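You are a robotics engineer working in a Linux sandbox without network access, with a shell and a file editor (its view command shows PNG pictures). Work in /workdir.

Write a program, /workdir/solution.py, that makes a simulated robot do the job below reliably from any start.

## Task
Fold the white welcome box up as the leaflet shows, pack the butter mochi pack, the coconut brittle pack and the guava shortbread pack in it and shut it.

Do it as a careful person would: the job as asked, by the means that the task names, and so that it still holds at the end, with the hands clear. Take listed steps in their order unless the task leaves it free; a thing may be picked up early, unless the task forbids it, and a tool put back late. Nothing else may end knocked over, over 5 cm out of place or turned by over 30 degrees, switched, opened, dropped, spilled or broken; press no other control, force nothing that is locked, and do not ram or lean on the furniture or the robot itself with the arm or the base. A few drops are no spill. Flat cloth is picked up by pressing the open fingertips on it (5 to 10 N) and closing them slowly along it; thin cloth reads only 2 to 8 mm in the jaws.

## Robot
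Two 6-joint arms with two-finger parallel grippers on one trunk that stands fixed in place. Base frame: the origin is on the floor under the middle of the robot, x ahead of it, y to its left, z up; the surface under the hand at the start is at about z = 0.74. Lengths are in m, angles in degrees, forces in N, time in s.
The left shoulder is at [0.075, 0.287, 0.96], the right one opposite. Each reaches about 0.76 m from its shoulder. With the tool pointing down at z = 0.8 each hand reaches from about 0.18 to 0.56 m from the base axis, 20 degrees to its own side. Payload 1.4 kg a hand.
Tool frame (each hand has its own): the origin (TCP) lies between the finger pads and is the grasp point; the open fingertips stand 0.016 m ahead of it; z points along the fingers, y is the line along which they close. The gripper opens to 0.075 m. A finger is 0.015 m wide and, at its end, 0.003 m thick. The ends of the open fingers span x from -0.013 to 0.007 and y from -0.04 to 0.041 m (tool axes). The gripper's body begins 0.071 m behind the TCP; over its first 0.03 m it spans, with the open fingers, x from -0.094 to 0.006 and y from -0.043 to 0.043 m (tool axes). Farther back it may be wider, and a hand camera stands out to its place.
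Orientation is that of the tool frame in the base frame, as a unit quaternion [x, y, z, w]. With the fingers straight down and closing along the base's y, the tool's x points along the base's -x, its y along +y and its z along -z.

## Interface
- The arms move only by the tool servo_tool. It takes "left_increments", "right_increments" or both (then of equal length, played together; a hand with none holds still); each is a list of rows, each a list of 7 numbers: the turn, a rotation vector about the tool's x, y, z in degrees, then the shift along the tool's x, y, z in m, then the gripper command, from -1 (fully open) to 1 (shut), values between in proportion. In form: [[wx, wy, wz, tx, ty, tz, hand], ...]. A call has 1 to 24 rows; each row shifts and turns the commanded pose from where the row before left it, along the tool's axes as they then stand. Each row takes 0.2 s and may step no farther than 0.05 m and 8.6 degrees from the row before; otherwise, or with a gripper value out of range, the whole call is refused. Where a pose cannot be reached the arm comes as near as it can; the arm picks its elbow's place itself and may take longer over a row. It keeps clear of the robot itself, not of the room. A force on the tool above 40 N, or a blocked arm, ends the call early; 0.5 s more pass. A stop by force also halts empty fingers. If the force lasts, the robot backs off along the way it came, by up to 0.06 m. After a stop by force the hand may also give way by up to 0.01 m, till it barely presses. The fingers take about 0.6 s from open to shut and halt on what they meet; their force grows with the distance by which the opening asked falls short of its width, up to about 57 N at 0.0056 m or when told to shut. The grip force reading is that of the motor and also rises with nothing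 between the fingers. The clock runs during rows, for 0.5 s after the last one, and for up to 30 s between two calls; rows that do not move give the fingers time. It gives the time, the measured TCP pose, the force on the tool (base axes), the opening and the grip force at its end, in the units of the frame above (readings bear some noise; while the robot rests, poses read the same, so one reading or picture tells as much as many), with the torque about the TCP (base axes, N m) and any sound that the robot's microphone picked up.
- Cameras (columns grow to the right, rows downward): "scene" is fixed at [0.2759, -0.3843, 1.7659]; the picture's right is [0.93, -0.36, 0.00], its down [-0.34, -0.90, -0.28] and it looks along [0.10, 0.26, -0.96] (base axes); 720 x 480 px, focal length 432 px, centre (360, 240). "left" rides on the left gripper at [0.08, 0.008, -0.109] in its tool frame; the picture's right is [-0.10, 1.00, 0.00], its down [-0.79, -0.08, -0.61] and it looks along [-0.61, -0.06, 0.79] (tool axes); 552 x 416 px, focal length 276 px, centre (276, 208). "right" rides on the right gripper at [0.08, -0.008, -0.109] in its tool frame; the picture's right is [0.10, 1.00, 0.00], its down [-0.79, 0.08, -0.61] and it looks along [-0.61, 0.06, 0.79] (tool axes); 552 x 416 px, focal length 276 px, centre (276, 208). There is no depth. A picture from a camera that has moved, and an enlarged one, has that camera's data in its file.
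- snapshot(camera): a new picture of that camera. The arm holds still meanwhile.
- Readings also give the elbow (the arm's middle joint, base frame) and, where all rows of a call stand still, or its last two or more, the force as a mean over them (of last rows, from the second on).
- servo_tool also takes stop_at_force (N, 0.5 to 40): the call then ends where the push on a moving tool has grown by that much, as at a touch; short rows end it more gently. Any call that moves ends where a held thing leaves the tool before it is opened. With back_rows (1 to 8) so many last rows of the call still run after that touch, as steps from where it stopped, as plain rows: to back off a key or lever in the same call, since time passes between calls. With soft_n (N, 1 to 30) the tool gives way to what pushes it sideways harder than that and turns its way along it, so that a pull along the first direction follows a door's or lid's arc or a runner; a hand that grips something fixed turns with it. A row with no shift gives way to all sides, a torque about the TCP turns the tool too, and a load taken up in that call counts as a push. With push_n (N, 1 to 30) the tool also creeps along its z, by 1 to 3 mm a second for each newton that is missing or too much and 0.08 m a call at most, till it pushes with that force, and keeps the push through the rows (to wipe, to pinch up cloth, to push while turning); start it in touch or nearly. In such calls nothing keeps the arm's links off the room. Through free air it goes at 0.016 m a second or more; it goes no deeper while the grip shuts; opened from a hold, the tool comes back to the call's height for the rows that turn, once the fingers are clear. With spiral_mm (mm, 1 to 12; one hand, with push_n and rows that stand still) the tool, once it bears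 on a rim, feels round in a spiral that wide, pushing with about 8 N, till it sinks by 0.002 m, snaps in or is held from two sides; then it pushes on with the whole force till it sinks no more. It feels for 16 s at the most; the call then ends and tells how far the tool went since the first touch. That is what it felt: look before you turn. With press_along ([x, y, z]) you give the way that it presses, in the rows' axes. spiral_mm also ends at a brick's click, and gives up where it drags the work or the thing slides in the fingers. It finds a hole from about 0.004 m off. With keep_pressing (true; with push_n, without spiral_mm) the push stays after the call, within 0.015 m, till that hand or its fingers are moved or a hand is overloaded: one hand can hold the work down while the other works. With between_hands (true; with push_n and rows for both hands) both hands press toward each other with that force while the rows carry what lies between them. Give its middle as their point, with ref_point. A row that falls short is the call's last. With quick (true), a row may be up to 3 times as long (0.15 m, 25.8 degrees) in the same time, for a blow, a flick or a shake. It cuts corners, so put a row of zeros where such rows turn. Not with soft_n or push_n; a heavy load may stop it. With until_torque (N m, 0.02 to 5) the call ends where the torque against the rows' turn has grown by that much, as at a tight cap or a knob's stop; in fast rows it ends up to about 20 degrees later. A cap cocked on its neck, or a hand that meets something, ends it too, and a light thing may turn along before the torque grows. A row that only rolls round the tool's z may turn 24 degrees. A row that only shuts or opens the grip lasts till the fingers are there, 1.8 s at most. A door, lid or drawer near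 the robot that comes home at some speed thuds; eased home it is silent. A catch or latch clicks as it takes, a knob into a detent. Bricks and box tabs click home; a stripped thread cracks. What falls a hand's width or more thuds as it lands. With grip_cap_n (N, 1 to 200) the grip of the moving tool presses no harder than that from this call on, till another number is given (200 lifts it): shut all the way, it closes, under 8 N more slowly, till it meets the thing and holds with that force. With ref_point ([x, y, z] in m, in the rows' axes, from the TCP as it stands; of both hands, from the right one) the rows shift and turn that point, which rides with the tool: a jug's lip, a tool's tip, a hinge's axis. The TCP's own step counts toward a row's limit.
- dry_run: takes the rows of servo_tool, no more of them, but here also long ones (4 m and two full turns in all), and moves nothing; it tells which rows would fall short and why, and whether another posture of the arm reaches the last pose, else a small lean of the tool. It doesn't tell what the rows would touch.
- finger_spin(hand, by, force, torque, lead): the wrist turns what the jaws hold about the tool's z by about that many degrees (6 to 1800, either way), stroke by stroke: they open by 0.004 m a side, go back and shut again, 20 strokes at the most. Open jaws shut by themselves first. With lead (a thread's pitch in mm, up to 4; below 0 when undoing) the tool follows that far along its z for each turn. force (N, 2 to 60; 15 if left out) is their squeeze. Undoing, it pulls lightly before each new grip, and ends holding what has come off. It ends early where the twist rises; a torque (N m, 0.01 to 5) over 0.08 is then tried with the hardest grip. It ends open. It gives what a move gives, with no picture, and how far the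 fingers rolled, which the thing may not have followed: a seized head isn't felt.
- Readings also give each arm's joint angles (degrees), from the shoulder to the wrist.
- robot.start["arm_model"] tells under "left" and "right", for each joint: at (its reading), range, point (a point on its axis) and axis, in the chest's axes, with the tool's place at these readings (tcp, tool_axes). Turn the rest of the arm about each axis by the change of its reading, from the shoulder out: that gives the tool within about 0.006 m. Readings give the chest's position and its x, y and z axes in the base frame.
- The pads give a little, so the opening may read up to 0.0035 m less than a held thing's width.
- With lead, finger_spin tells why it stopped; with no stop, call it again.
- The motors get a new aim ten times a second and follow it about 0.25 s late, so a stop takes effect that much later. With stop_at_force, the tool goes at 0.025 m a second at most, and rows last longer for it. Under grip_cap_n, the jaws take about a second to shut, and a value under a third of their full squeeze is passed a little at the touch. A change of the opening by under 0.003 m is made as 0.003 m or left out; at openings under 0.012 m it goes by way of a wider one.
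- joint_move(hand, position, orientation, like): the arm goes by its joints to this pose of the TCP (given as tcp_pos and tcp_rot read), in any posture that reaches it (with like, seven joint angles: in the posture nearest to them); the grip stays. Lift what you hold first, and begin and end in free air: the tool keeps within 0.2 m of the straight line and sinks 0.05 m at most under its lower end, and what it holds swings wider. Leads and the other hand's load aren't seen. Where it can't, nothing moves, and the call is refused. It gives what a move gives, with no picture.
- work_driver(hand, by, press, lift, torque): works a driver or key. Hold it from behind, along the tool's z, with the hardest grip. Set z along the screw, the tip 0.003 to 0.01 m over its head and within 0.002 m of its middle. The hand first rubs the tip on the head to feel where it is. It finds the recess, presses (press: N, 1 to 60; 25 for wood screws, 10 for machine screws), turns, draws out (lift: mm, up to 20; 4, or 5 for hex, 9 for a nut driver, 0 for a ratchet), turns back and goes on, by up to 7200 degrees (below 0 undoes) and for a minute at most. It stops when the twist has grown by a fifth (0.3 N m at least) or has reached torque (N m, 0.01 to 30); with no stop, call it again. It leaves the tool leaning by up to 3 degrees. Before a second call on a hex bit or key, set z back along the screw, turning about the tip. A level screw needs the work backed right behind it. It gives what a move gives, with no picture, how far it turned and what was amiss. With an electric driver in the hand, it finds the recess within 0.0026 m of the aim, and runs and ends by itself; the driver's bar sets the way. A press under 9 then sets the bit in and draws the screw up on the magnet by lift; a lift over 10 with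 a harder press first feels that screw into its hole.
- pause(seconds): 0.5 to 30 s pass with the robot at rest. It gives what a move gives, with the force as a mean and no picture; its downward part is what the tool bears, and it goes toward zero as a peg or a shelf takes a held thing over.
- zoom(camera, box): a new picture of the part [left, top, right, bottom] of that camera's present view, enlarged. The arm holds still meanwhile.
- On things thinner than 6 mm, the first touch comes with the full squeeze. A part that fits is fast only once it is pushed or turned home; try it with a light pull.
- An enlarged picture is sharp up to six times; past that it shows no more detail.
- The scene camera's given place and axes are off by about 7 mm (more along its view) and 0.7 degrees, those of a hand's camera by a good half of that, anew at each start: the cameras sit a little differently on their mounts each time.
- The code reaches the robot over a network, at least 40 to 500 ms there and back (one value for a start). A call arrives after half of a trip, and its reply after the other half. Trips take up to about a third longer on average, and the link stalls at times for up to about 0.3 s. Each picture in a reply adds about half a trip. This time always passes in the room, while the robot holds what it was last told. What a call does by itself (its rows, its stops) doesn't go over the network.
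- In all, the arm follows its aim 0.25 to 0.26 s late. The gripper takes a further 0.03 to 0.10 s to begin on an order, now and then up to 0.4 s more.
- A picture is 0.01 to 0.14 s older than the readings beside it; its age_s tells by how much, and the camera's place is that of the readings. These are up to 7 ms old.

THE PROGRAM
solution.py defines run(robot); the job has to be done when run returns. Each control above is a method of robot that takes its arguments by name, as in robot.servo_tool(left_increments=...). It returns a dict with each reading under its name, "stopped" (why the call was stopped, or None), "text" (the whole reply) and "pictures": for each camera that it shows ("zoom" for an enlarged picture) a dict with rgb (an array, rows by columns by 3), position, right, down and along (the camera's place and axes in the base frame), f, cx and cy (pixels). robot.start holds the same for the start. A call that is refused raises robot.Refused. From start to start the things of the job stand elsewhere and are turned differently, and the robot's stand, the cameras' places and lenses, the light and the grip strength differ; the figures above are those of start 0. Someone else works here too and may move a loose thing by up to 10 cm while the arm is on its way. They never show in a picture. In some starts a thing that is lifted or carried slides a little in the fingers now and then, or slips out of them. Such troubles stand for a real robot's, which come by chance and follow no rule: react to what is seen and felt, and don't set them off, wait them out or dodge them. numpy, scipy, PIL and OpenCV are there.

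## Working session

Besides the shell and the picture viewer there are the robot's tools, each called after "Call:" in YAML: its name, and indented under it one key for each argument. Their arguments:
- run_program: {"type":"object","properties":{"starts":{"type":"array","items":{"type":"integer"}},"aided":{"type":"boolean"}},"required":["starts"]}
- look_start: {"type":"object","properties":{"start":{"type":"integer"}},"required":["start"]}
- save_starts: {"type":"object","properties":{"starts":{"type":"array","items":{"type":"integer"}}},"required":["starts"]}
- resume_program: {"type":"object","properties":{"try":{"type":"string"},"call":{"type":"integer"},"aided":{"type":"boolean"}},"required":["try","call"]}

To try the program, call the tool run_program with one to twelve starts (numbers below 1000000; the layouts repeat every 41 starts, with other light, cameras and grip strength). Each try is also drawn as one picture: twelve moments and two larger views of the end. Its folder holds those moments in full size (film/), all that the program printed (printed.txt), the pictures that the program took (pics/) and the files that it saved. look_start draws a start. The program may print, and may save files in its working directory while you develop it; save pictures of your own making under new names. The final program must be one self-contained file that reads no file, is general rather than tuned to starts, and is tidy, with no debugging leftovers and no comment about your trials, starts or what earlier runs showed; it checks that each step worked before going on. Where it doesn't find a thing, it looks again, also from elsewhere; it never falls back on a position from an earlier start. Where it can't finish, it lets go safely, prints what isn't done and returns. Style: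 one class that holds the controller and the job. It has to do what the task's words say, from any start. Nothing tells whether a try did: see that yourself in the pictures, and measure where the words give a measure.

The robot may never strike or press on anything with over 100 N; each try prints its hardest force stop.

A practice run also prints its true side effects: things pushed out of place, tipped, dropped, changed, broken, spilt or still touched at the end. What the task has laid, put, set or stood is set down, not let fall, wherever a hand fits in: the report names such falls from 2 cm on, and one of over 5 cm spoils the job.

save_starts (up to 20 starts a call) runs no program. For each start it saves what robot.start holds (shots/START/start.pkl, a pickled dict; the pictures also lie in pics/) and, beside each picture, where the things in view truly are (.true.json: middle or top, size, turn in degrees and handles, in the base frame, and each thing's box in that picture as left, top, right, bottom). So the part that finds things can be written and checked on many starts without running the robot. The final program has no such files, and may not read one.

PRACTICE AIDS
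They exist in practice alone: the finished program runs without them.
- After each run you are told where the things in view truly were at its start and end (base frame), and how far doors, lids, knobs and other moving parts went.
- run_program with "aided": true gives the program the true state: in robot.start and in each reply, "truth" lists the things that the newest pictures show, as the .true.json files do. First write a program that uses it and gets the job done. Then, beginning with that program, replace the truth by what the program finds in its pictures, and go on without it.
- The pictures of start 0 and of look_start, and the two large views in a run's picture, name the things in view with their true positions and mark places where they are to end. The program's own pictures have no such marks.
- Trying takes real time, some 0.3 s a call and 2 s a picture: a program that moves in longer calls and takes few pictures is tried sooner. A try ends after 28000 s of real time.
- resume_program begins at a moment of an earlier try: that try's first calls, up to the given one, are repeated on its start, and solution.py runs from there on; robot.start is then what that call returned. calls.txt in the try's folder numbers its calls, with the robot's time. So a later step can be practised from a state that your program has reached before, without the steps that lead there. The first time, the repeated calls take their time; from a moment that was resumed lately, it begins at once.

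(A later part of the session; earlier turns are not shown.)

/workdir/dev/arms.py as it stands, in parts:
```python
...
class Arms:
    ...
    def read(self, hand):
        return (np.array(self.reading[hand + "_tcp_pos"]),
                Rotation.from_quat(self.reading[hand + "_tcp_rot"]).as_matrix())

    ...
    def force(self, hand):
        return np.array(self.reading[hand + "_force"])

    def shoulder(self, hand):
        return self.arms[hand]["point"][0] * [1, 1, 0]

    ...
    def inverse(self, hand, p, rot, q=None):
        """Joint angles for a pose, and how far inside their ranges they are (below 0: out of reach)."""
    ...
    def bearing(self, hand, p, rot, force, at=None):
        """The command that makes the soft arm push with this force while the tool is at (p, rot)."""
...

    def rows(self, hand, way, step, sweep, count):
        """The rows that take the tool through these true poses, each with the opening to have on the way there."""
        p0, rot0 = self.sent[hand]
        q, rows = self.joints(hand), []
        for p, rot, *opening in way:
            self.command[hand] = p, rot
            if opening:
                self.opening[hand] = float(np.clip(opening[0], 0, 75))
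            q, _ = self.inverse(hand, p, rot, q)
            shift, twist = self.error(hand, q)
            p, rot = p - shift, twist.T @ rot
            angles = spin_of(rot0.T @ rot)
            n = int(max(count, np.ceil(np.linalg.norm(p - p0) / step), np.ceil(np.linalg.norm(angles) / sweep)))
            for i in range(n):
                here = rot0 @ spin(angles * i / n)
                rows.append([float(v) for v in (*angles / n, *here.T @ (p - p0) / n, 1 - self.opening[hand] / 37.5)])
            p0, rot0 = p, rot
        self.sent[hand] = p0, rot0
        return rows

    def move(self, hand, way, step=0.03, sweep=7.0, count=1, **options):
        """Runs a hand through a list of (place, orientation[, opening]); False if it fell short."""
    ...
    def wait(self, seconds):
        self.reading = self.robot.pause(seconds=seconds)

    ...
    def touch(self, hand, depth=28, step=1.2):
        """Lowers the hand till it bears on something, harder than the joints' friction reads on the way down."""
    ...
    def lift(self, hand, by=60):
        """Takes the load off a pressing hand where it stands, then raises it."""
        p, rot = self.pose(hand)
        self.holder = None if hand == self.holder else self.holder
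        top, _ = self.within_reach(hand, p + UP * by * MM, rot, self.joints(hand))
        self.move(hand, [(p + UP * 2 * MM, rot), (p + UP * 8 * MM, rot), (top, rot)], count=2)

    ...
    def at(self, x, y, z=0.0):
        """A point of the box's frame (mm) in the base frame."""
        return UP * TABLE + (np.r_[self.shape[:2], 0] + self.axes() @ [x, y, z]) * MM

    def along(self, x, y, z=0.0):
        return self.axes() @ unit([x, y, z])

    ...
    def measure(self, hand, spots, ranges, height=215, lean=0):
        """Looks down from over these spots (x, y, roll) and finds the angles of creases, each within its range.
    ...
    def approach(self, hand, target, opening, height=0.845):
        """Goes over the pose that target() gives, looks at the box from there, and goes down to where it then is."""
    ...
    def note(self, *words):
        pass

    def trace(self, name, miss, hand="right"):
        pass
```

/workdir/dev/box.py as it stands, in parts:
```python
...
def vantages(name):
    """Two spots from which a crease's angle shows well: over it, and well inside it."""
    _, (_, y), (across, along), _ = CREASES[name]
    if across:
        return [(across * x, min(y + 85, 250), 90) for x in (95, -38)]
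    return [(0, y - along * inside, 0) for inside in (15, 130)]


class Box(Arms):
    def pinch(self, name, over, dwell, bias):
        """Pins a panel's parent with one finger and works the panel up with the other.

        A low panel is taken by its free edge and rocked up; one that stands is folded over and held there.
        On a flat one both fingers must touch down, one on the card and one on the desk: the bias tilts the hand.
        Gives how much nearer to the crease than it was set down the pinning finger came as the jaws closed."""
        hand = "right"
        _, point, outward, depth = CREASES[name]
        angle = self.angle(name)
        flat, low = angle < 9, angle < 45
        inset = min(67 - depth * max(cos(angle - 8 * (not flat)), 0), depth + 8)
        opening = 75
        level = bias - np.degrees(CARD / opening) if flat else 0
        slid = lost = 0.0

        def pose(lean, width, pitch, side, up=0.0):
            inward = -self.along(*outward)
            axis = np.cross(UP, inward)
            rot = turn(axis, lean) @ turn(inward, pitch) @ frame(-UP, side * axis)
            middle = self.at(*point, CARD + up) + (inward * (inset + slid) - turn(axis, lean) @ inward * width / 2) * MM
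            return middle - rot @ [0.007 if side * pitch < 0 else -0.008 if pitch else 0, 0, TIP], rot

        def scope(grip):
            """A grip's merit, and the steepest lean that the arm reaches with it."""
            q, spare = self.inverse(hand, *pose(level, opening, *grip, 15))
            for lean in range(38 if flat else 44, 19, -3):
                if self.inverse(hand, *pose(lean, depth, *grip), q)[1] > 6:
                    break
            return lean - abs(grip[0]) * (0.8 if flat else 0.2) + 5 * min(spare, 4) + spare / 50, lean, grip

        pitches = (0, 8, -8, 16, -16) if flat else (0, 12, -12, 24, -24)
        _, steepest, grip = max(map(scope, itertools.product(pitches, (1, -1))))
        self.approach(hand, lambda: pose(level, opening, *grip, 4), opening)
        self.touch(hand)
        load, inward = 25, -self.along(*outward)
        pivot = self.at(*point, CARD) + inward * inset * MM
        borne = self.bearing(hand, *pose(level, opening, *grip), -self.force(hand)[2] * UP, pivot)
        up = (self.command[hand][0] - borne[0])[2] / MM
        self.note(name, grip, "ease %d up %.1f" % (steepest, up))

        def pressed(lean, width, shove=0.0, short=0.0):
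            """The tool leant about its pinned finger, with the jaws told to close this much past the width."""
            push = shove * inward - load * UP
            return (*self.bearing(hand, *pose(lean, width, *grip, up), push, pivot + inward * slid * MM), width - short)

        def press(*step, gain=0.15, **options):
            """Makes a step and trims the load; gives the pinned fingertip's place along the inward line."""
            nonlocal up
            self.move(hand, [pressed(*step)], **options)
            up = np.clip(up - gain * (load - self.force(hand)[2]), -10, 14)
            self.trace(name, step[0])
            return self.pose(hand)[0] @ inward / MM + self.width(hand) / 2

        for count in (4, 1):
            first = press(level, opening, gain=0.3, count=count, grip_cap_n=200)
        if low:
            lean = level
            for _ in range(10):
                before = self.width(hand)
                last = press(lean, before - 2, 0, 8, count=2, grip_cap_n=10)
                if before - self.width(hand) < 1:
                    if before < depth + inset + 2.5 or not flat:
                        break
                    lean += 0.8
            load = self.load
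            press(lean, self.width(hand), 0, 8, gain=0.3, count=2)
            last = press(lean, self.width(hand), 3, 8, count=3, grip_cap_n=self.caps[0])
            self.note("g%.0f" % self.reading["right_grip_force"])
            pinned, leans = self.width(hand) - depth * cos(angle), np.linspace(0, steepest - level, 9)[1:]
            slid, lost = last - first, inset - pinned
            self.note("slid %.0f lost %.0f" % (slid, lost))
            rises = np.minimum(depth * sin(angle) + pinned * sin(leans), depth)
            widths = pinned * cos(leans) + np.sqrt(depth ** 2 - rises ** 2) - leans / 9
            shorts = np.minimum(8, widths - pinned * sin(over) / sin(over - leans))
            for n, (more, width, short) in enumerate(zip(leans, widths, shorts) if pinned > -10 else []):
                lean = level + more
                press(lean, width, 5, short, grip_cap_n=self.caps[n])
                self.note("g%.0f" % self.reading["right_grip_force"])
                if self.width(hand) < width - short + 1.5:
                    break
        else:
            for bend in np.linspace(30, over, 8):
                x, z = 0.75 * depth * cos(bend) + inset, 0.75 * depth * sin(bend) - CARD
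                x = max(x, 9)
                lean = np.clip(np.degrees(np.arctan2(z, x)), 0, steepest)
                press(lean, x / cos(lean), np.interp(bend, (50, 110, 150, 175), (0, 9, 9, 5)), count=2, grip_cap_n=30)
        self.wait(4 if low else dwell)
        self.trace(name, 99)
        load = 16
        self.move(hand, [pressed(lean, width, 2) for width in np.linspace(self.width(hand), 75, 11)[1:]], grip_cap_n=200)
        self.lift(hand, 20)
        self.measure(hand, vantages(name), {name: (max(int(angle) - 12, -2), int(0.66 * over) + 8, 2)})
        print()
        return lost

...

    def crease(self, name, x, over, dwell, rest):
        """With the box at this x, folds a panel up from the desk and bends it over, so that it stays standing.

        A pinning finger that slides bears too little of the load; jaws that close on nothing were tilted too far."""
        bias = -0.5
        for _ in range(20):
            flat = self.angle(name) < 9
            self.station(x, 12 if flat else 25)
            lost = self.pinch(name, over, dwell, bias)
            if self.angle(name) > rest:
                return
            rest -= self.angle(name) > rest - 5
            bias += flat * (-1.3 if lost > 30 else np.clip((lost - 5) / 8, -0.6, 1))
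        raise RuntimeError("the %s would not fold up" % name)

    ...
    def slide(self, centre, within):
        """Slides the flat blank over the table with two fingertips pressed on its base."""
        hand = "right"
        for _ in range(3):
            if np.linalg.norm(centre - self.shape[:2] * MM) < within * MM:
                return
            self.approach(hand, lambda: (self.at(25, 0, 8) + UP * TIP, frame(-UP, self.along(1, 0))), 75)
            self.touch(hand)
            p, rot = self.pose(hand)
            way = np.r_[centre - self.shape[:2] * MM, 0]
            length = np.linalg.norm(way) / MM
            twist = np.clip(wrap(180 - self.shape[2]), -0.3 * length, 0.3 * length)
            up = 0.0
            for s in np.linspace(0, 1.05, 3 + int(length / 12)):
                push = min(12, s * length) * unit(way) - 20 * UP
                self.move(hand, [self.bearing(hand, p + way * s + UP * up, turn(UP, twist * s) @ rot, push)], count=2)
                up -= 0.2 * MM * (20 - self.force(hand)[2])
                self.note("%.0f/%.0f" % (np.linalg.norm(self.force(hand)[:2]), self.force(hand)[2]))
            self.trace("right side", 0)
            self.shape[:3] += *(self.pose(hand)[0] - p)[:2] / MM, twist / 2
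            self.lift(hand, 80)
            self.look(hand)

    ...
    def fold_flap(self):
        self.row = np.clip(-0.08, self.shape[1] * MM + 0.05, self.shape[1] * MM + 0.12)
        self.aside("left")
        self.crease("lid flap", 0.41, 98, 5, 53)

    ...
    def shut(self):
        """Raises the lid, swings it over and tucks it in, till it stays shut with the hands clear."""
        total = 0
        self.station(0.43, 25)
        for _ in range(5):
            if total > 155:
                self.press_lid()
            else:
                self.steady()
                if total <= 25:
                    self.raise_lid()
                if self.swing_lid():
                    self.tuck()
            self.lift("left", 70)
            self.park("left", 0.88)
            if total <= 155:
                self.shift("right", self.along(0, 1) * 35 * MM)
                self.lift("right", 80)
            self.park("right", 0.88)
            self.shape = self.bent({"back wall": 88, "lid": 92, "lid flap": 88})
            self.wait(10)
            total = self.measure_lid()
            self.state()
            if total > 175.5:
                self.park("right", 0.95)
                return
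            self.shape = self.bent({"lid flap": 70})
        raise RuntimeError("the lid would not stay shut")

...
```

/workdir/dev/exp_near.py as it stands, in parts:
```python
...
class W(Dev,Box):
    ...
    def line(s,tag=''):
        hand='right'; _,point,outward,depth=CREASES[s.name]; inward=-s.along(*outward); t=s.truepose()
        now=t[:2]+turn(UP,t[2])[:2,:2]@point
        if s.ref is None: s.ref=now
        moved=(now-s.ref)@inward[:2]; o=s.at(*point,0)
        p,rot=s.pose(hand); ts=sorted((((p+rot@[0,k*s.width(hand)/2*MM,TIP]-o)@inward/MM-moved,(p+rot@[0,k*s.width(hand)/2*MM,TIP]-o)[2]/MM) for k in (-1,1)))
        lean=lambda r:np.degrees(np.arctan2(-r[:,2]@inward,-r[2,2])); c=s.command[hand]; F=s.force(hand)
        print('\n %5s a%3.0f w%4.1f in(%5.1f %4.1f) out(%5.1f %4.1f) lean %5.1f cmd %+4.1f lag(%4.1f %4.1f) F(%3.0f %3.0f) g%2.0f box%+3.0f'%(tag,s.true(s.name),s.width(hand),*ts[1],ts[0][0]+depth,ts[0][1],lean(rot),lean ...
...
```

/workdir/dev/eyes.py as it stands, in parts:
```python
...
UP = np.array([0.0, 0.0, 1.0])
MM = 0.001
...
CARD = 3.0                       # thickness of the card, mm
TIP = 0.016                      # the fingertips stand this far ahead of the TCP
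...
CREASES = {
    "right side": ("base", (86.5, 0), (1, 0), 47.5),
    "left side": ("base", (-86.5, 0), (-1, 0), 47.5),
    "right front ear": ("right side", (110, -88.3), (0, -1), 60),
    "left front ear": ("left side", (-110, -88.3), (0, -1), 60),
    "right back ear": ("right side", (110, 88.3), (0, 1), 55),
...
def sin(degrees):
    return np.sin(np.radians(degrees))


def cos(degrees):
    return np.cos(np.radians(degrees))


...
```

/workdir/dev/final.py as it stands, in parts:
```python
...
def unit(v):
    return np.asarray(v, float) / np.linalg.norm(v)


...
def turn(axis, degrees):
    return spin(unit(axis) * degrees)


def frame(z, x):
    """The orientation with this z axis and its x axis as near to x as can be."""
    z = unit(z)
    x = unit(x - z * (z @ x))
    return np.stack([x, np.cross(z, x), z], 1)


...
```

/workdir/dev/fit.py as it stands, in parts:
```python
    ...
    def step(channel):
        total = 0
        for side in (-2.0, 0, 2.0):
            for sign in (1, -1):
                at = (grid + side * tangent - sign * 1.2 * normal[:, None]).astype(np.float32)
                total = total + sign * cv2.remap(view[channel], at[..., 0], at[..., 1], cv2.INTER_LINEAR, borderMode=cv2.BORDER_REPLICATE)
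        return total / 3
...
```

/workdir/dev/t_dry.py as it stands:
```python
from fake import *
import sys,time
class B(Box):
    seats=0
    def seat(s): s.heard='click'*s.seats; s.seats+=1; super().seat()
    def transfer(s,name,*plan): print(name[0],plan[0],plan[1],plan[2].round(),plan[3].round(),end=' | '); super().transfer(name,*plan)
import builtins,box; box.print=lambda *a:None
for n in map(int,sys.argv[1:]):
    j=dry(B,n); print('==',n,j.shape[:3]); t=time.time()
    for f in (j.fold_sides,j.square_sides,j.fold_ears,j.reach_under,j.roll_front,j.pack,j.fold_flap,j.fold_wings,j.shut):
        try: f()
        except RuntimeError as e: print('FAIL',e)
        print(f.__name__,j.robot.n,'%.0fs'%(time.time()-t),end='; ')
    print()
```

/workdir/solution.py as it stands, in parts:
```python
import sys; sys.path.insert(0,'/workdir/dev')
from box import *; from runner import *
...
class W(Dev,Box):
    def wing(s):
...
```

```bash
cd /workdir/dev; python - <<'E'
s=open('box.py').read()
a=s.index("    def pinch(self"); b=s.index("    def crease(self")
new='''    def pinch(self, name, over, dwell, bias):
        """Pins a panel's parent with one finger and works the panel up with the other.

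        A low panel is taken by its free edge and rocked up; one that stands is folded over and held there.
        On a flat one both fingers must touch down, one on the card and one on the desk: the bias tilts the hand.
        Gives how much nearer to the crease than it was set down the pinning finger came as the jaws closed."""
        hand = "right"
        _, point, outward, depth = CREASES[name]
        angle = self.angle(name)
        flat, low = angle < 9, angle < 45
        inset = min(66.5 - depth * max(cos(max(angle - 8, 0)), 0), depth + 8)
        level = bias - np.degrees(CARD / 75) if flat else 0
        slid = lost = 0.0

        def pose(lean, width, pitch, side, up=0.0):
            inward = -self.along(*outward)
            axis = np.cross(UP, inward)
            rot = turn(axis, lean) @ turn(inward, pitch) @ frame(-UP, side * axis)
            middle = self.at(*point, CARD + up) + (inward * (inset + slid) - turn(axis, lean) @ inward * width / 2) * MM
            return middle - rot @ [0.007 if side * pitch < 0 else -0.008 if pitch else 0, 0, TIP], rot

        def scope(grip):
            """A grip's merit, and the steepest lean that the arm reaches with it."""
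            q, spare = self.inverse(hand, *pose(level, 75, *grip, 15))
            for lean in range(26 if flat else 44, 19, -3):
                if self.inverse(hand, *pose(lean, depth, *grip), q)[1] > 6:
                    break
            return lean - abs(grip[0]) * (0.8 if flat else 0.2) + 5 * min(spare, 4) + spare / 50, lean, grip

        pitches = (0, 8, -8, 16, -16) if flat else (0, 12, -12, 24, -24)
        _, steepest, grip = max(map(scope, itertools.product(pitches, (1, -1))))
        self.approach(hand, lambda: pose(level, 75, *grip, 4), 75)
        self.touch(hand)
        load, inward = 25, -self.along(*outward)
        pivot = self.at(*point, CARD) + inward * inset * MM
        up = self.slack(hand, *pose(level, 75, *grip), pivot) / MM
        self.note(name, grip, "ease %d up %.1f" % (steepest, up))

        def pressed(lean, width, shove=0.0, short=0.0):
            """The tool leant about its pinned finger, with the jaws told to close this much past the width."""
            push = shove * inward - load * UP
            return (*self.bearing(hand, *pose(lean, width, *grip, up), push, pivot + inward * slid * MM), width - short)

        def press(*step, gain=0.15, **options):
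            """Makes a step and trims the load; gives the pinned fingertip's place along the inward line."""
            nonlocal up
            self.move(hand, [pressed(*step)], **options)
            up = np.clip(up - gain * (load - self.force(hand)[2]), -10, 14)
            self.trace(name, step[0])
            return self.pose(hand)[0] @ inward / MM + self.width(hand) / 2

        for count in (4, 1):
            first = press(level, 75, gain=0.3, count=count, grip_cap_n=200)
        if low:
            lean = level
            for _ in range(10):
                before = self.width(hand)
                last = press(lean, before - 2, 0, 8, count=2, grip_cap_n=10 if flat else 14)
                if before - self.width(hand) < 1:
                    if before < depth + inset + 2.5 or not flat:
                        break
                    lean += 0.8
            load = 28.5 + 3.5 * inward @ unit((pivot - self.shoulder(hand)) * [1, 1, 0])
            if flat:
                press(lean, self.width(hand), 0, 8, count=2)
                last = press(lean, self.width(hand), 3, 8, count=3, grip_cap_n=22)
            pinned = self.width(hand) - depth * cos(angle)
            slid, lost = last - first, inset - pinned
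            self.note("slid %.0f lost %.0f" % (slid, lost))
            for more in np.linspace(0, steepest - level, 2 + steepest // 5)[1:] if lost < 20 else []:
                rise = min(depth * sin(angle) + pinned * sin(more), depth)
                lean, width = level + more, pinned * cos(more) + np.sqrt(depth ** 2 - rise ** 2) - more / 9
                short = min(8, width - pinned * sin(over - 17) / sin(over - 17 - more))
                press(lean, width, 5, short, grip_cap_n=22 if flat and more < 16 else 15)
        else:
            for bend in np.linspace(30, over, 8):
                x, z = max(0.75 * depth * cos(bend) + inset, 9), 0.75 * depth * sin(bend) - CARD
                lean = np.clip(np.degrees(np.arctan2(z, x)), 0, steepest)
                press(lean, x / cos(lean), np.interp(bend, (50, 110, 150, 175), (0, 9, 9, 5)), count=2, grip_cap_n=30)
        self.wait(4 if low else dwell)
        self.trace(name, 99)
        load = 16
        self.move(hand, [pressed(lean, width, 2) for width in np.linspace(self.width(hand), 75, 11)[1:]], grip_cap_n=200)
        self.lift(hand, 20)
        self.measure(hand, vantages(name), {name: (max(int(angle) - 12, -2), int(0.66 * over) + 8, 2)})
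        print()
        return lost

'''
s=s[:a]+new+s[b:]
old=s[s.index("            up = 0.0\n            for s in np.linspace(0, 1.05"):s.index('            self.trace("right side", 0)\n            self.shape[:3] +=')]
new='''            up = self.slack(hand, p, rot)
            for s in np.linspace(0, 1.05, 3 + int(length / 12)):
                push = min(9, s * length) * unit(way) - 18 * UP
                self.move(hand, [self.bearing(hand, p + way * s + UP * up, turn(UP, twist * s) @ rot, push)], count=2)
                up -= 0.2 * MM * (18 - self.force(hand)[2])
                self.note("%.0f/%.0f" % (np.linalg.norm(self.force(hand)[:2]), self.force(hand)[2]))
'''
s=s.replace(old,new)
s=s.replace('self.crease("lid flap", 0.41, 98, 5, 53)','self.crease("lid flap", 0.41, 115, 4, 56)')
s=s.replace("        for _ in range(5):\n            if total > 155:","        for attempt in range(5):\n            if total > 155:").replace("if total > 175.5:","if total > 178.5 - attempt:")
open('box.py','w').write(s)
s=open('arms.py').read()
s=s.replace('''    def rows(self, hand, way''','''    def slack(self, hand, p, rot, at=None):
        """How much higher than at this pose the tool has met what it now bears on."""
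        return (self.command[hand][0] - self.bearing(hand, p, rot, -self.force(hand)[2] * UP, at)[0])[2]

    def rows(self, hand, way''')
open('arms.py','w').write(s)
E
grep -n "caps\|self.load\|self.cap" box.py; for n in 3 12; do python t_dry.py $n 2>&1 | tail -1 | cut -c1-60; done; cp stub_main.py ../solution.py; cat stub_main.py; cp arms.py arms_v10.py; cp box.py box_v10.py
```

```text
fold_sides 245 4s; square_sides 305 5s; fold_ears 384 8s; re
fold_sides 244 4s; square_sides 304 5s; fold_ears 383 8s; re
import sys; sys.path.insert(0,'/workdir/dev')
from box import *; from runner import *
class J(Dev,Box):
    def steps(s): return [s.get_bearings,s.fold_sides,s.square_sides,s.fold_ears,s.reach_under,s.roll_front,s.pack,s.fold_flap,s.fold_wings,s.shut]
def run(robot):
    j=drive(J,robot)
```

Call:
run_program:
  starts: [35,36,39,73,22,25,20,58,3,9,13,40]
  aided: true

```text
start 35: the program ran to its end; ended at 2201 s after 1502 calls; force stops 0; side effects: none; picture: runs/117_start35/film.png
truly, at the start (base frame, m): white welcome box middle [0.483, -0.065, 0.741], turned 173.0 degrees; butter mochi pack middle [0.332, 0.226, 0.751], turned -15.0 degrees; white welcome box inside top [0.483, -0.067, 0.743], turned 173.0 degrees; coconut brittle pack middle [0.62, 0.198, 0.749], turned 4.0 degrees; guava shortbread pack middle [0.512, 0.217, 0.75], turned -58.0 degrees; white welcome box right side middle [0.373, -0.053, 0.741], turned to 0.0 degrees (shut 90.0, open 0.0); white welcome box right back ear middle [0.36, -0.167, 0.741], turned to 0.0 degrees (shut 90.0, open 0.0); white welcome box right front ear middle [0.387, 0.064, 0.741], turned to -0.0 degrees (shut 90.0, open 0.0); white welcome box back wall middle [0.47,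 -0.18, 0.741], turned to -0.0 degrees (shut 90.0, open 0.0); white welcome box right lid wing middle [0.357, -0.282, 0.741], turned to 0.0 degrees (shut 90.0, open 0.0); white welcome box front wall middle [0.497, 0.05, 0.741], turned to -0.0 degrees (shut 90.0, open 0.0); white welcome box lid middle [0.457, -0.29, 0.741], turned to 0.0 degrees (shut 90.0, open 0.0); white welcome box wall top middle [0.5, 0.077, 0.741], turned to -0.0 degrees (shut 90.0, open 0.0); white welcome box inner wall middle [0.503, 0.104, 0.741], turned to 0.0 degrees (shut 90.0, open 0.0); white welcome box left side middle [0.593, -0.078, 0.741], turned to 0.0 degrees (shut 90.0, open 0.0); white welcome box left back ear middle [0.58, -0.193, 0.741], turned to 0.0 degrees (shut 90.0, open 0.0)
truly, at the end (base frame, m): white welcome box middle [0.432, -0.007, 0.741], turned 180.0 degrees; butter mochi pack middle [0.431, 0.038, 0.754], turned -90.0 degrees; white welcome box inside top [0.432, -0.009, 0.743], turned 180.0 degrees; coconut brittle pack middle [0.434, -0.006, 0.752], turned 90.0 degrees; guava shortbread pack middle [0.431, -0.055, 0.753], turned -87.0 degrees; red syrup bottle middle [0.56, -0.515, 0.803], turned -94.0 degrees; blue syrup bottle middle [0.56, -0.597, 0.803], turned -87.0 degrees; white welcome box right back ear middle [0.372, -0.095, 0.766], turned to 89.5 degrees (shut 90.0, open 0.0); white welcome box right front ear middle [0.375, 0.082, 0.766], turned to 89.6 degrees (shut 90.0, open 0.0); white welcome box wall top middle [0.432, 0.081, 0.789], turned to 93.3 degrees (shut 90.0, open 0.0); white welcome box back wall middle [0.431, -0.1, 0.766], turned to 87.4 degrees (shut 90.0, open 0.0); white welcome box front wall middle [0.432, 0.085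, 0.766], turned to 89.4 degrees (shut 90.0, open 0.0); white welcome box inner wall middle [0.432, 0.078, 0.765], turned to 85.8 degrees (shut 90.0, open 0.0); white welcome box lid flap middle [0.432, 0.073, 0.769], turned to 86.8 degrees (shut 90.0, open 0.0); yellow syrup bottle middle [0.56, -0.679, 0.803], turned -84.0 degrees
truly, parts that move: white welcome box right side turns from 90 (shut) to 0 (open) degrees: 0 at the start, 0 to 160.4 on the way, 89.6 at the end; white welcome box right back ear turns from 90 (shut) to 0 (open) degrees: 0 at the start, -77 to 158.6 on the way, 89.5 at the end; white welcome box right front ear turns from 90 (shut) to 0 (open) degrees: -0 at the start, -77.1 to 156 on the way, 89.6 at the end; white welcome box back wall turns from 90 (shut) to 0 (open) degrees: -0 at the start, -0.4 to 90.5 on the way, 87.4 at the end; white welcome box right lid wing turns from 90 (shut) to 0 (open) degrees: 0 at the start, 0 to 164.8 on the way, 87.8 at the end; white welcome box front wall turns from 90 (shut) to 0 (open) degrees: -0 at the start, -0 to 90.6 on the way, 89.4 at the end; white welcome box lid turns from 90 (shut) to 0 (open) degrees: 0 at the start, -5.1 to 92.8 on the way, 92.8 at the end; white welcome box wall top turns from 90 (shut) to 0 (open) degrees: -0 at the start, -0 to 98.4 on the way, 93.3 at the end
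get_bearings@47 fold_sides@430 square_sides@533 fold_ears@644 reach_under@671 roll_front@747 pack@919 fold_flap@1009 fold_wings@1393 shut@1502
 [1502] t2201 [0.432, -0.007] 180.0  bw=87 fw=89 iw=86 lbe=89 lfe=90 llw=96 ls=90 l=93 lf=87 rbe=90 rfe=90 rlw=88 rs=90 wt=93

start 36: the program ran to its end; ended at 2280 s after 1443 calls; force stops 3, the hardest at 46 N; side effects: none; picture: runs/117_start36/film.png
truly, at the start (base frame, m): white welcome box middle [0.381, -0.139, 0.741], turned -161.0 degrees; butter mochi pack middle [0.311, 0.163, 0.751], turned 85.0 degrees; white welcome box inside top [0.382, -0.141, 0.743], turned -161.0 degrees; coconut brittle pack middle [0.525, 0.12, 0.749], turned 156.0 degrees; guava shortbread pack middle [0.307, 0.078, 0.75], turned 114.0 degrees; white welcome box right front ear middle [0.238, -0.064, 0.741], turned to -0.0 degrees (shut 90.0, open 0.0); white welcome box inner wall middle [0.326, 0.022, 0.741], turned to 0.0 degrees (shut 90.0, open 0.0); white welcome box right side middle [0.277, -0.175, 0.741], turned to 0.0 degrees (shut 90.0, open 0.0); white welcome box wall top middle [0.335, -0.004, 0.741], turned to -0.0 degrees (shut 90.0, open 0.0); white welcome box front wall middle [0.344, -0.029, 0.741], turned to -0.0 degrees (shut 90.0, open 0.0); white welcome box left front ear middle [0.447, 0.008, 0.741], turned to -0.0 degrees (shut 90.0, open 0.0); white welcome box right back ear middle [0.314, -0.284, 0.741], turned to 0.0 degrees (shut 90.0, open 0.0); white welcome box back wall middle [0.419, -0.248, 0.741], turned to -0.0 degrees (shut 90.0, open 0.0); white welcome box left side middle [0.486, -0.103, 0.741], turned to 0.0 degrees (shut 90.0, open 0.0); white welcome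 box left back ear middle [0.523, -0.212, 0.741], turned to 0.0 degrees (shut 90.0, open 0.0); white welcome box leaflet middle [0.704, 0.026, 0.873], turned -90.0 degrees
truly, at the end (base frame, m): white welcome box middle [0.47, -0.073, 0.741], turned -178.0 degrees; butter mochi pack middle [0.462, -0.031, 0.754], turned -88.0 degrees; guava shortbread pack middle [0.467, -0.128, 0.753], turned 93.0 degrees; white welcome box right back ear middle [0.414, -0.163, 0.766], turned to 89.4 degrees (shut 90.0, open 0.0); red syrup bottle middle [0.51, -0.615, 0.803], turned -94.0 degrees; white welcome box back wall middle [0.474, -0.165, 0.766], turned to 87.4 degrees (shut 90.0, open 0.0); white welcome box right lid wing middle [0.391, -0.079, 0.771], turned to 96.6 degrees (shut 90.0, open 0.0); white welcome box right side middle [0.384, -0.076, 0.766], turned to 89.6 degrees (shut 90.0, open 0.0); white welcome box left back ear middle [0.533, -0.159, 0.765], turned to 89.5 degrees (shut 90.0, open 0.0); white welcome box lid middle [0.471, -0.08, 0.79], turned to 92.4 degrees (shut 90.0, open 0.0)
truly, parts that move: white welcome box right front ear turns from 90 (shut) to 0 (open) degrees: -0 at the start, -75 to 156.2 on the way, 89.6 at the end; white welcome box inner wall turns from 90 (shut) to 0 (open) degrees: 0 at the start, 0 to 108.3 on the way, 85.5 at the end; white welcome box right side turns from 90 (shut) to 0 (open) degrees: 0 at the start, 0 to 159.7 on the way, 89.6 at the end; white welcome box wall top turns from 90 (shut) to 0 (open) degrees: -0 at the start, -0 to 97.6 on the way, 93.7 at the end; white welcome box front wall turns from 90 (shut) to 0 (open) degrees: -0 at the start, -0 to 90.7 on the way, 89.4 at the end; white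 welcome box left front ear turns from 90 (shut) to 0 (open) degrees: -0 at the start, -78.9 to 162.6 on the way, 89.6 at the end; white welcome box right back ear turns from 90 (shut) to 0 (open) degrees: 0 at the start, -74.9 to 151.6 on the way, 89.4 at the end; white welcome box back wall turns from 90 (shut) to 0 (open) degrees: -0 at the start, -0.5 to 90.6 on the way, 87.4 at the end
get_bearings@43 fold_sides@323 square_sides@451 fold_ears@562 reach_under@589 roll_front@672 pack@796 fold_flap@927 fold_wings@1351 shut@1443
 [1443] t2280 [0.47, -0.073] -178.0  bw=87 fw=89 iw=86 lbe=90 lfe=90 llw=93 ls=90 l=92 lf=87 rbe=89 rfe=90 rlw=97 rs=90 wt=94

start 39: the program ran to its end; ended at 2280 s after 1559 calls; force stops 4, the hardest at 56 N; side effects: none; picture: runs/117_start39/film.png
truly, at the start (base frame, m): white welcome box middle [0.416, -0.213, 0.741], turned 159.0 degrees; butter mochi pack middle [0.416, 0.111, 0.751], turned 86.0 degrees; white welcome box inside top [0.415, -0.214, 0.743], turned 159.0 degrees; coconut brittle pack middle [0.288, 0.004, 0.749], turned -131.0 degrees; guava shortbread pack middle [0.477, 0.033, 0.75], turned -90.0 degrees; white welcome box right side middle [0.313, -0.173, 0.741], turned to 0.0 degrees (shut 90.0, open 0.0); white welcome box right back ear middle [0.272, -0.281, 0.741], turned to 0.0 degrees (shut 90.0, open 0.0); white welcome box right front ear middle [0.354, -0.064, 0.741], turned to -0.0 degrees (shut 90.0, open 0.0); white welcome box back wall middle [0.375, -0.321, 0.741], turned to -0.0 degrees (shut 90.0, open 0.0); white welcome box front wall middle [0.457, -0.104, 0.741], turned to -0.0 degrees (shut 90.0, open 0.0); white welcome box wall top middle [0.467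, -0.079, 0.741], turned to -0.0 degrees (shut 90.0, open 0.0); white welcome box left side middle [0.519, -0.252, 0.741], turned to 0.0 degrees (shut 90.0, open 0.0); white welcome box inner wall middle [0.476, -0.054, 0.741], turned to 0.0 degrees (shut 90.0, open 0.0); white welcome box left back ear middle [0.478, -0.359, 0.741], turned to 0.0 degrees (shut 90.0, open 0.0); white welcome box left front ear middle [0.561, -0.142, 0.741], turned to -0.0 degrees (shut 90.0, open 0.0); white welcome box right lid wing middle [0.24, -0.391, 0.741], turned to 0.0 degrees (shut 90.0, open 0.0)
truly, at the end (base frame, m): white welcome box middle [0.44, -0.113, 0.741], turned 179.0 degrees; butter mochi pack middle [0.443, -0.068, 0.754], turned 90.0 degrees; white welcome box inside top [0.44, -0.115, 0.743], turned 179.0 degrees; coconut brittle pack middle [0.442, -0.113, 0.752], turned -92.0 degrees; guava shortbread pack middle [0.438, -0.162, 0.753], turned -90.0 degrees; white welcome box right back ear middle [0.38, -0.2, 0.765], turned to 89.5 degrees (shut 90.0, open 0.0); white welcome box back wall middle [0.439, -0.206, 0.766], turned to 87.4 degrees (shut 90.0, open 0.0); white welcome box right lid wing middle [0.36, -0.116, 0.771], turned to 94.2 degrees (shut 90.0, open 0.0); white welcome box right side middle [0.354, -0.112, 0.766], turned to 90.9 degrees (shut 90.0, open 0.0); white welcome box left back ear middle [0.498, -0.202, 0.765], turned to 89.4 degrees (shut 90.0, open 0.0); white welcome box lid middle [0.44, -0.12, 0.789], turned to 92.6 degrees (shut 90.0, open 0.0); red syrup bottle middle [0.51, -0.665, 0.803], turned -94.0 degrees
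truly, parts that move: white welcome box right side turns from 90 (shut) to 0 (open) degrees: 0 at the start, 0 to 161.1 on the way, 90.9 at the end; white welcome box right back ear turns from 90 (shut) to 0 (open) degrees: 0 at the start, -78.9 to 163.4 on the way, 89.5 at the end; white welcome box right front ear turns from 90 (shut) to 0 (open) degrees: -0 at the start, -78.9 to 154.3 on the way, 89.6 at the end; white welcome box back wall turns from 90 (shut) to 0 (open) degrees: -0 at the start, -0.6 to 90.5 on the way, 87.4 at the end; white welcome box front wall turns from 90 (shut) to 0 (open) degrees: -0 at the start, -0.2 to 90.8 on the way, 89.4 at the end; white welcome box wall top turns from 90 (shut) to 0 (open) degrees: -0 at the start, -0.1 to 97.6 on the way, 92.7 at the end; white welcome box left side turns from 90 (shut) to 0 (open) degrees: 0 at the start, 0 to 161.2 on the way, 90.1 at the end; white welcome box inner wall turns from 90 (shut) to 0 (open) degrees: 0 at the start, 0 to 110.1 on the way, 86.5 at the end
get_bearings@44 fold_sides@547 square_sides@655 fold_ears@764 reach_under@791 roll_front@867 pack@960 fold_flap@1051 fold_wings@1465 shut@1559
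 [1559] t2280 [0.44, -0.113] 179.0  bw=87 fw=89 iw=86 lbe=89 lfe=90 llw=98 ls=90 l=93 lf=87 rbe=90 rfe=90 rlw=94 rs=91 wt=93

start 73: the program ran to its end; ended at 2236 s after 1475 calls; force stops 0; side effects: none; picture: runs/117_start73/film.png
truly, at the start (base frame, m): white welcome box middle [0.372, -0.23, 0.741], turned 171.0 degrees; butter mochi pack middle [0.335, 0.074, 0.751], turned 158.0 degrees; white welcome box inside top [0.372, -0.232, 0.743], turned 171.0 degrees; coconut brittle pack middle [0.538, 0.105, 0.749], turned -13.0 degrees; guava shortbread pack middle [0.438, 0.084, 0.75], turned -178.0 degrees; white welcome box right side middle [0.263, -0.213, 0.741], turned to 0.0 degrees (shut 90.0, open 0.0); white welcome box back wall middle [0.354, -0.345, 0.741], turned to -0.0 degrees (shut 90.0, open 0.0); white welcome box right back ear middle [0.245, -0.327, 0.741], turned to 0.0 degrees (shut 90.0, open 0.0); white welcome box front wall middle [0.39, -0.116, 0.741], turned to -0.0 degrees (shut 90.0, open 0.0); white welcome box left side middle [0.482, -0.248, 0.741], turned to 0.0 degrees (shut 90.0, open 0.0); white welcome box right front ear middle [0.281, -0.097, 0.741], turned to -0.0 degrees (shut 90.0, open 0.0); white welcome box wall top middle [0.395, -0.089, 0.741], turned to -0.0 degrees (shut 90.0, open 0.0); white welcome box left back ear middle [0.463, -0.361, 0.741], turned to 0.0 degrees (shut 90.0, open 0.0); white welcome box inner wall middle [0.399, -0.062, 0.741], turned to 0.0 degrees (shut 90.0, open 0.0); white welcome box left front ear middle [0.5, -0.131, 0.741], turned to -0.0 degrees (shut 90.0, open 0.0); white welcome box lid middle [0.337, -0.454, 0.741], turned to 0.0 degrees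 (shut 90.0, open 0.0)
truly, at the end (base frame, m): white welcome box middle [0.45, -0.106, 0.741], turned -178.0 degrees; coconut brittle pack middle [0.449, -0.107, 0.752], turned -88.0 degrees; guava shortbread pack middle [0.448, -0.157, 0.753], turned 93.0 degrees; white welcome box right back ear middle [0.393, -0.196, 0.766], turned to 89.4 degrees (shut 90.0, open 0.0); white welcome box back wall middle [0.452, -0.198, 0.766], turned to 87.5 degrees (shut 90.0, open 0.0); white welcome box right lid wing middle [0.37, -0.113, 0.767], turned to 96.7 degrees (shut 90.0, open 0.0); white welcome box right side middle [0.363, -0.108, 0.766], turned to 89.7 degrees (shut 90.0, open 0.0); white welcome box left back ear middle [0.511, -0.193, 0.765], turned to 89.5 degrees (shut 90.0, open 0.0); red syrup bottle middle [0.51, -0.665, 0.803], turned -94.0 degrees; white welcome box lid middle [0.45, -0.113, 0.786], turned to 94.6 degrees (shut 90.0, open 0.0)
truly, parts that move: white welcome box right side turns from 90 (shut) to 0 (open) degrees: 0 at the start, 0 to 160.6 on the way, 89.7 at the end; white welcome box back wall turns from 90 (shut) to 0 (open) degrees: -0 at the start, -0.7 to 90.6 on the way, 87.5 at the end; white welcome box right back ear turns from 90 (shut) to 0 (open) degrees: 0 at the start, -77.9 to 159.1 on the way, 89.4 at the end; white welcome box front wall turns from 90 (shut) to 0 (open) degrees: -0 at the start, -0.3 to 90.9 on the way, 89.4 at the end; white welcome box left side turns from 90 (shut) to 0 (open) degrees: 0 at the start, 0 to 161.5 on the way, 90.5 at the end; white welcome box right front ear turns from 90 (shut) to 0 (open) degrees: -0 at the start, -77.9 to 153.4 on the way, 89.6 at the end; white welcome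 box wall top turns from 90 (shut) to 0 (open) degrees: -0 at the start, -0.1 to 98.4 on the way, 92.7 at the end; white welcome box left back ear turns from 90 (shut) to 0 (open) degrees: 0 at the start, -78.9 to 160.3 on the way, 89.5 at the end
get_bearings@48 fold_sides@477 square_sides@570 fold_ears@679 reach_under@706 roll_front@779 pack@889 fold_flap@1014 fold_wings@1354 shut@1475
 [1475] t2236 [0.45, -0.106] -178.0  bw=88 fw=89 iw=86 lbe=90 lfe=90 llw=96 ls=90 l=95 lf=85 rbe=89 rfe=90 rlw=97 rs=90 wt=93

start 22: the program ran to its end; ended at 2451 s after 1544 calls; force stops 10, the hardest at 54 N; side effects: none; picture: runs/117_start22/film.png
truly, at the start (base frame, m): white welcome box middle [0.369, -0.179, 0.741], turned 158.0 degrees; butter mochi pack middle [0.285, 0.102, 0.751], turned 82.0 degrees; white welcome box inside top [0.368, -0.18, 0.743], turned 158.0 degrees; coconut brittle pack middle [0.504, 0.176, 0.749], turned -98.0 degrees; guava shortbread pack middle [0.516, 0.092, 0.75], turned -87.0 degrees; white welcome box right side middle [0.267, -0.136, 0.741], turned to 0.0 degrees (shut 90.0, open 0.0); white welcome box front wall middle [0.413, -0.072, 0.741], turned to -0.0 degrees (shut 90.0, open 0.0); white welcome box left side middle [0.471, -0.221, 0.741], turned to 0.0 degrees (shut 90.0, open 0.0); white welcome box back wall middle [0.325, -0.286, 0.741], turned to -0.0 degrees (shut 90.0, open 0.0); white welcome box wall top middle [0.424, -0.046, 0.741], turned to -0.0 degrees (shut 90.0, open 0.0); white welcome box right front ear middle [0.312, -0.028, 0.741], turned to -0.0 degrees (shut 90.0, open 0.0); white welcome box right back ear middle [0.223, -0.243, 0.741], turned to 0.0 degrees (shut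 90.0, open 0.0); white welcome box left front ear middle [0.516, -0.112, 0.741], turned to -0.0 degrees (shut 90.0, open 0.0); white welcome box inner wall middle [0.434, -0.021, 0.741], turned to 0.0 degrees (shut 90.0, open 0.0); white welcome box left back ear middle [0.427, -0.327, 0.741], turned to 0.0 degrees (shut 90.0, open 0.0); white welcome box lid middle [0.283, -0.388, 0.741], turned to 0.0 degrees (shut 90.0, open 0.0)
truly, at the end (base frame, m): white welcome box middle [0.453, -0.072, 0.741], turned -178.0 degrees; butter mochi pack middle [0.449, -0.027, 0.754], turned 91.0 degrees; white welcome box inside top [0.453, -0.074, 0.743], turned -178.0 degrees; coconut brittle pack middle [0.451, -0.073, 0.752], turned -89.0 degrees; guava shortbread pack middle [0.453, -0.123, 0.753], turned -89.0 degrees; white welcome box right back ear middle [0.396, -0.162, 0.766], turned to 89.4 degrees (shut 90.0, open 0.0); red syrup bottle middle [0.51, -0.615, 0.803], turned -94.0 degrees; white welcome box back wall middle [0.456, -0.165, 0.766], turned to 87.4 degrees (shut 90.0, open 0.0); white welcome box left back ear middle [0.515, -0.159, 0.765], turned to 89.4 degrees (shut 90.0, open 0.0); white welcome box right lid wing middle [0.373, -0.079, 0.77], turned to 94.5 degrees (shut 90.0, open 0.0); white welcome box right side middle [0.366, -0.075, 0.766], turned to 89.5 degrees (shut 90.0, open 0.0); white welcome box lid middle [0.453, -0.079, 0.788], turned to 93.4 degrees (shut 90.0, open 0.0)
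truly, parts that move: white welcome box right side turns from 90 (shut) to 0 (open) degrees: 0 at the start, 0 to 160.3 on the way, 89.5 at the end; white welcome box front wall turns from 90 (shut) to 0 (open) degrees: -0 at the start, -0 to 90.9 on the way, 89.4 at the end; white welcome box left side turns from 90 (shut) to 0 (open) degrees: 0 at the start, 0 to 161.6 on the way, 90.5 at the end; white welcome box back wall turns from 90 (shut) to 0 (open) degrees: -0 at the start, -0.3 to 90.5 on the way, 87.4 at the end; white welcome box wall top turns from 90 (shut) to 0 (open) degrees: -0 at the start, -0 to 98.4 on the way, 92.3 at the end; white welcome box right front ear turns from 90 (shut) to 0 (open) degrees: -0 at the start, -76.7 to 155.3 on the way, 89.6 at the end; white welcome box right back ear turns from 90 (shut) to 0 (open) degrees: 0 at the start, -76.6 to 155 on the way, 89.4 at the end; white welcome box left front ear turns from 90 (shut) to 0 (open) degrees: -0 at the start, -78.9 to 162.5 on the way, 89.6 at the end
get_bearings@51 fold_sides@441 square_sides@548 fold_ears@655 reach_under@682 roll_front@758 pack@891 fold_flap@1016 fold_wings@1436 shut@1544
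 [1544] t2451 [0.453, -0.072] -178.0  bw=87 fw=89 iw=87 lbe=89 lfe=90 llw=96 ls=90 l=93 lf=86 rbe=89 rfe=90 rlw=94 rs=90 wt=92

start 25: the program ran to its end; ended at 2186 s after 1428 calls; force stops 3, the hardest at 46 N; side effects: none; picture: runs/117_start25/film.png
truly, at the start (base frame, m): white welcome box middle [0.407, -0.158, 0.741], turned 168.0 degrees; butter mochi pack middle [0.466, 0.178, 0.751], turned 77.0 degrees; white welcome box inside top [0.407, -0.16, 0.743], turned 168.0 degrees; coconut brittle pack middle [0.356, 0.09, 0.749], turned -106.0 degrees; guava shortbread pack middle [0.542, 0.084, 0.75], turned -90.0 degrees; white welcome box right side middle [0.299, -0.136, 0.741], turned to 0.0 degrees (shut 90.0, open 0.0); white welcome box right front ear middle [0.323, -0.021, 0.741], turned to -0.0 degrees (shut 90.0, open 0.0); white welcome box front wall middle [0.431, -0.045, 0.741], turned to -0.0 degrees (shut 90.0, open 0.0); white welcome box wall top middle [0.437, -0.018, 0.741], turned to -0.0 degrees (shut 90.0, open 0.0); white welcome box right back ear middle [0.276, -0.249, 0.741], turned to 0.0 degrees (shut 90.0, open 0.0); white welcome box inner wall middle [0.442, 0.008, 0.741], turned to 0.0 degrees (shut 90.0, open 0.0); white welcome box back wall middle [0.384, -0.272, 0.741], turned to -0.0 degrees (shut 90.0, open 0.0); white welcome box left side middle [0.516, -0.181, 0.741], turned to 0.0 degrees (shut 90.0, open 0.0); white welcome box left front ear middle [0.54, -0.066, 0.741], turned to -0.0 degrees (shut 90.0, open 0.0); white welcome box left back ear middle [0.492, -0.294, 0.741], turned to 0.0 degrees (shut 90.0, open 0.0); white welcome box right lid wing middle [0.262,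 -0.362, 0.741], turned to 0.0 degrees (shut 90.0, open 0.0)
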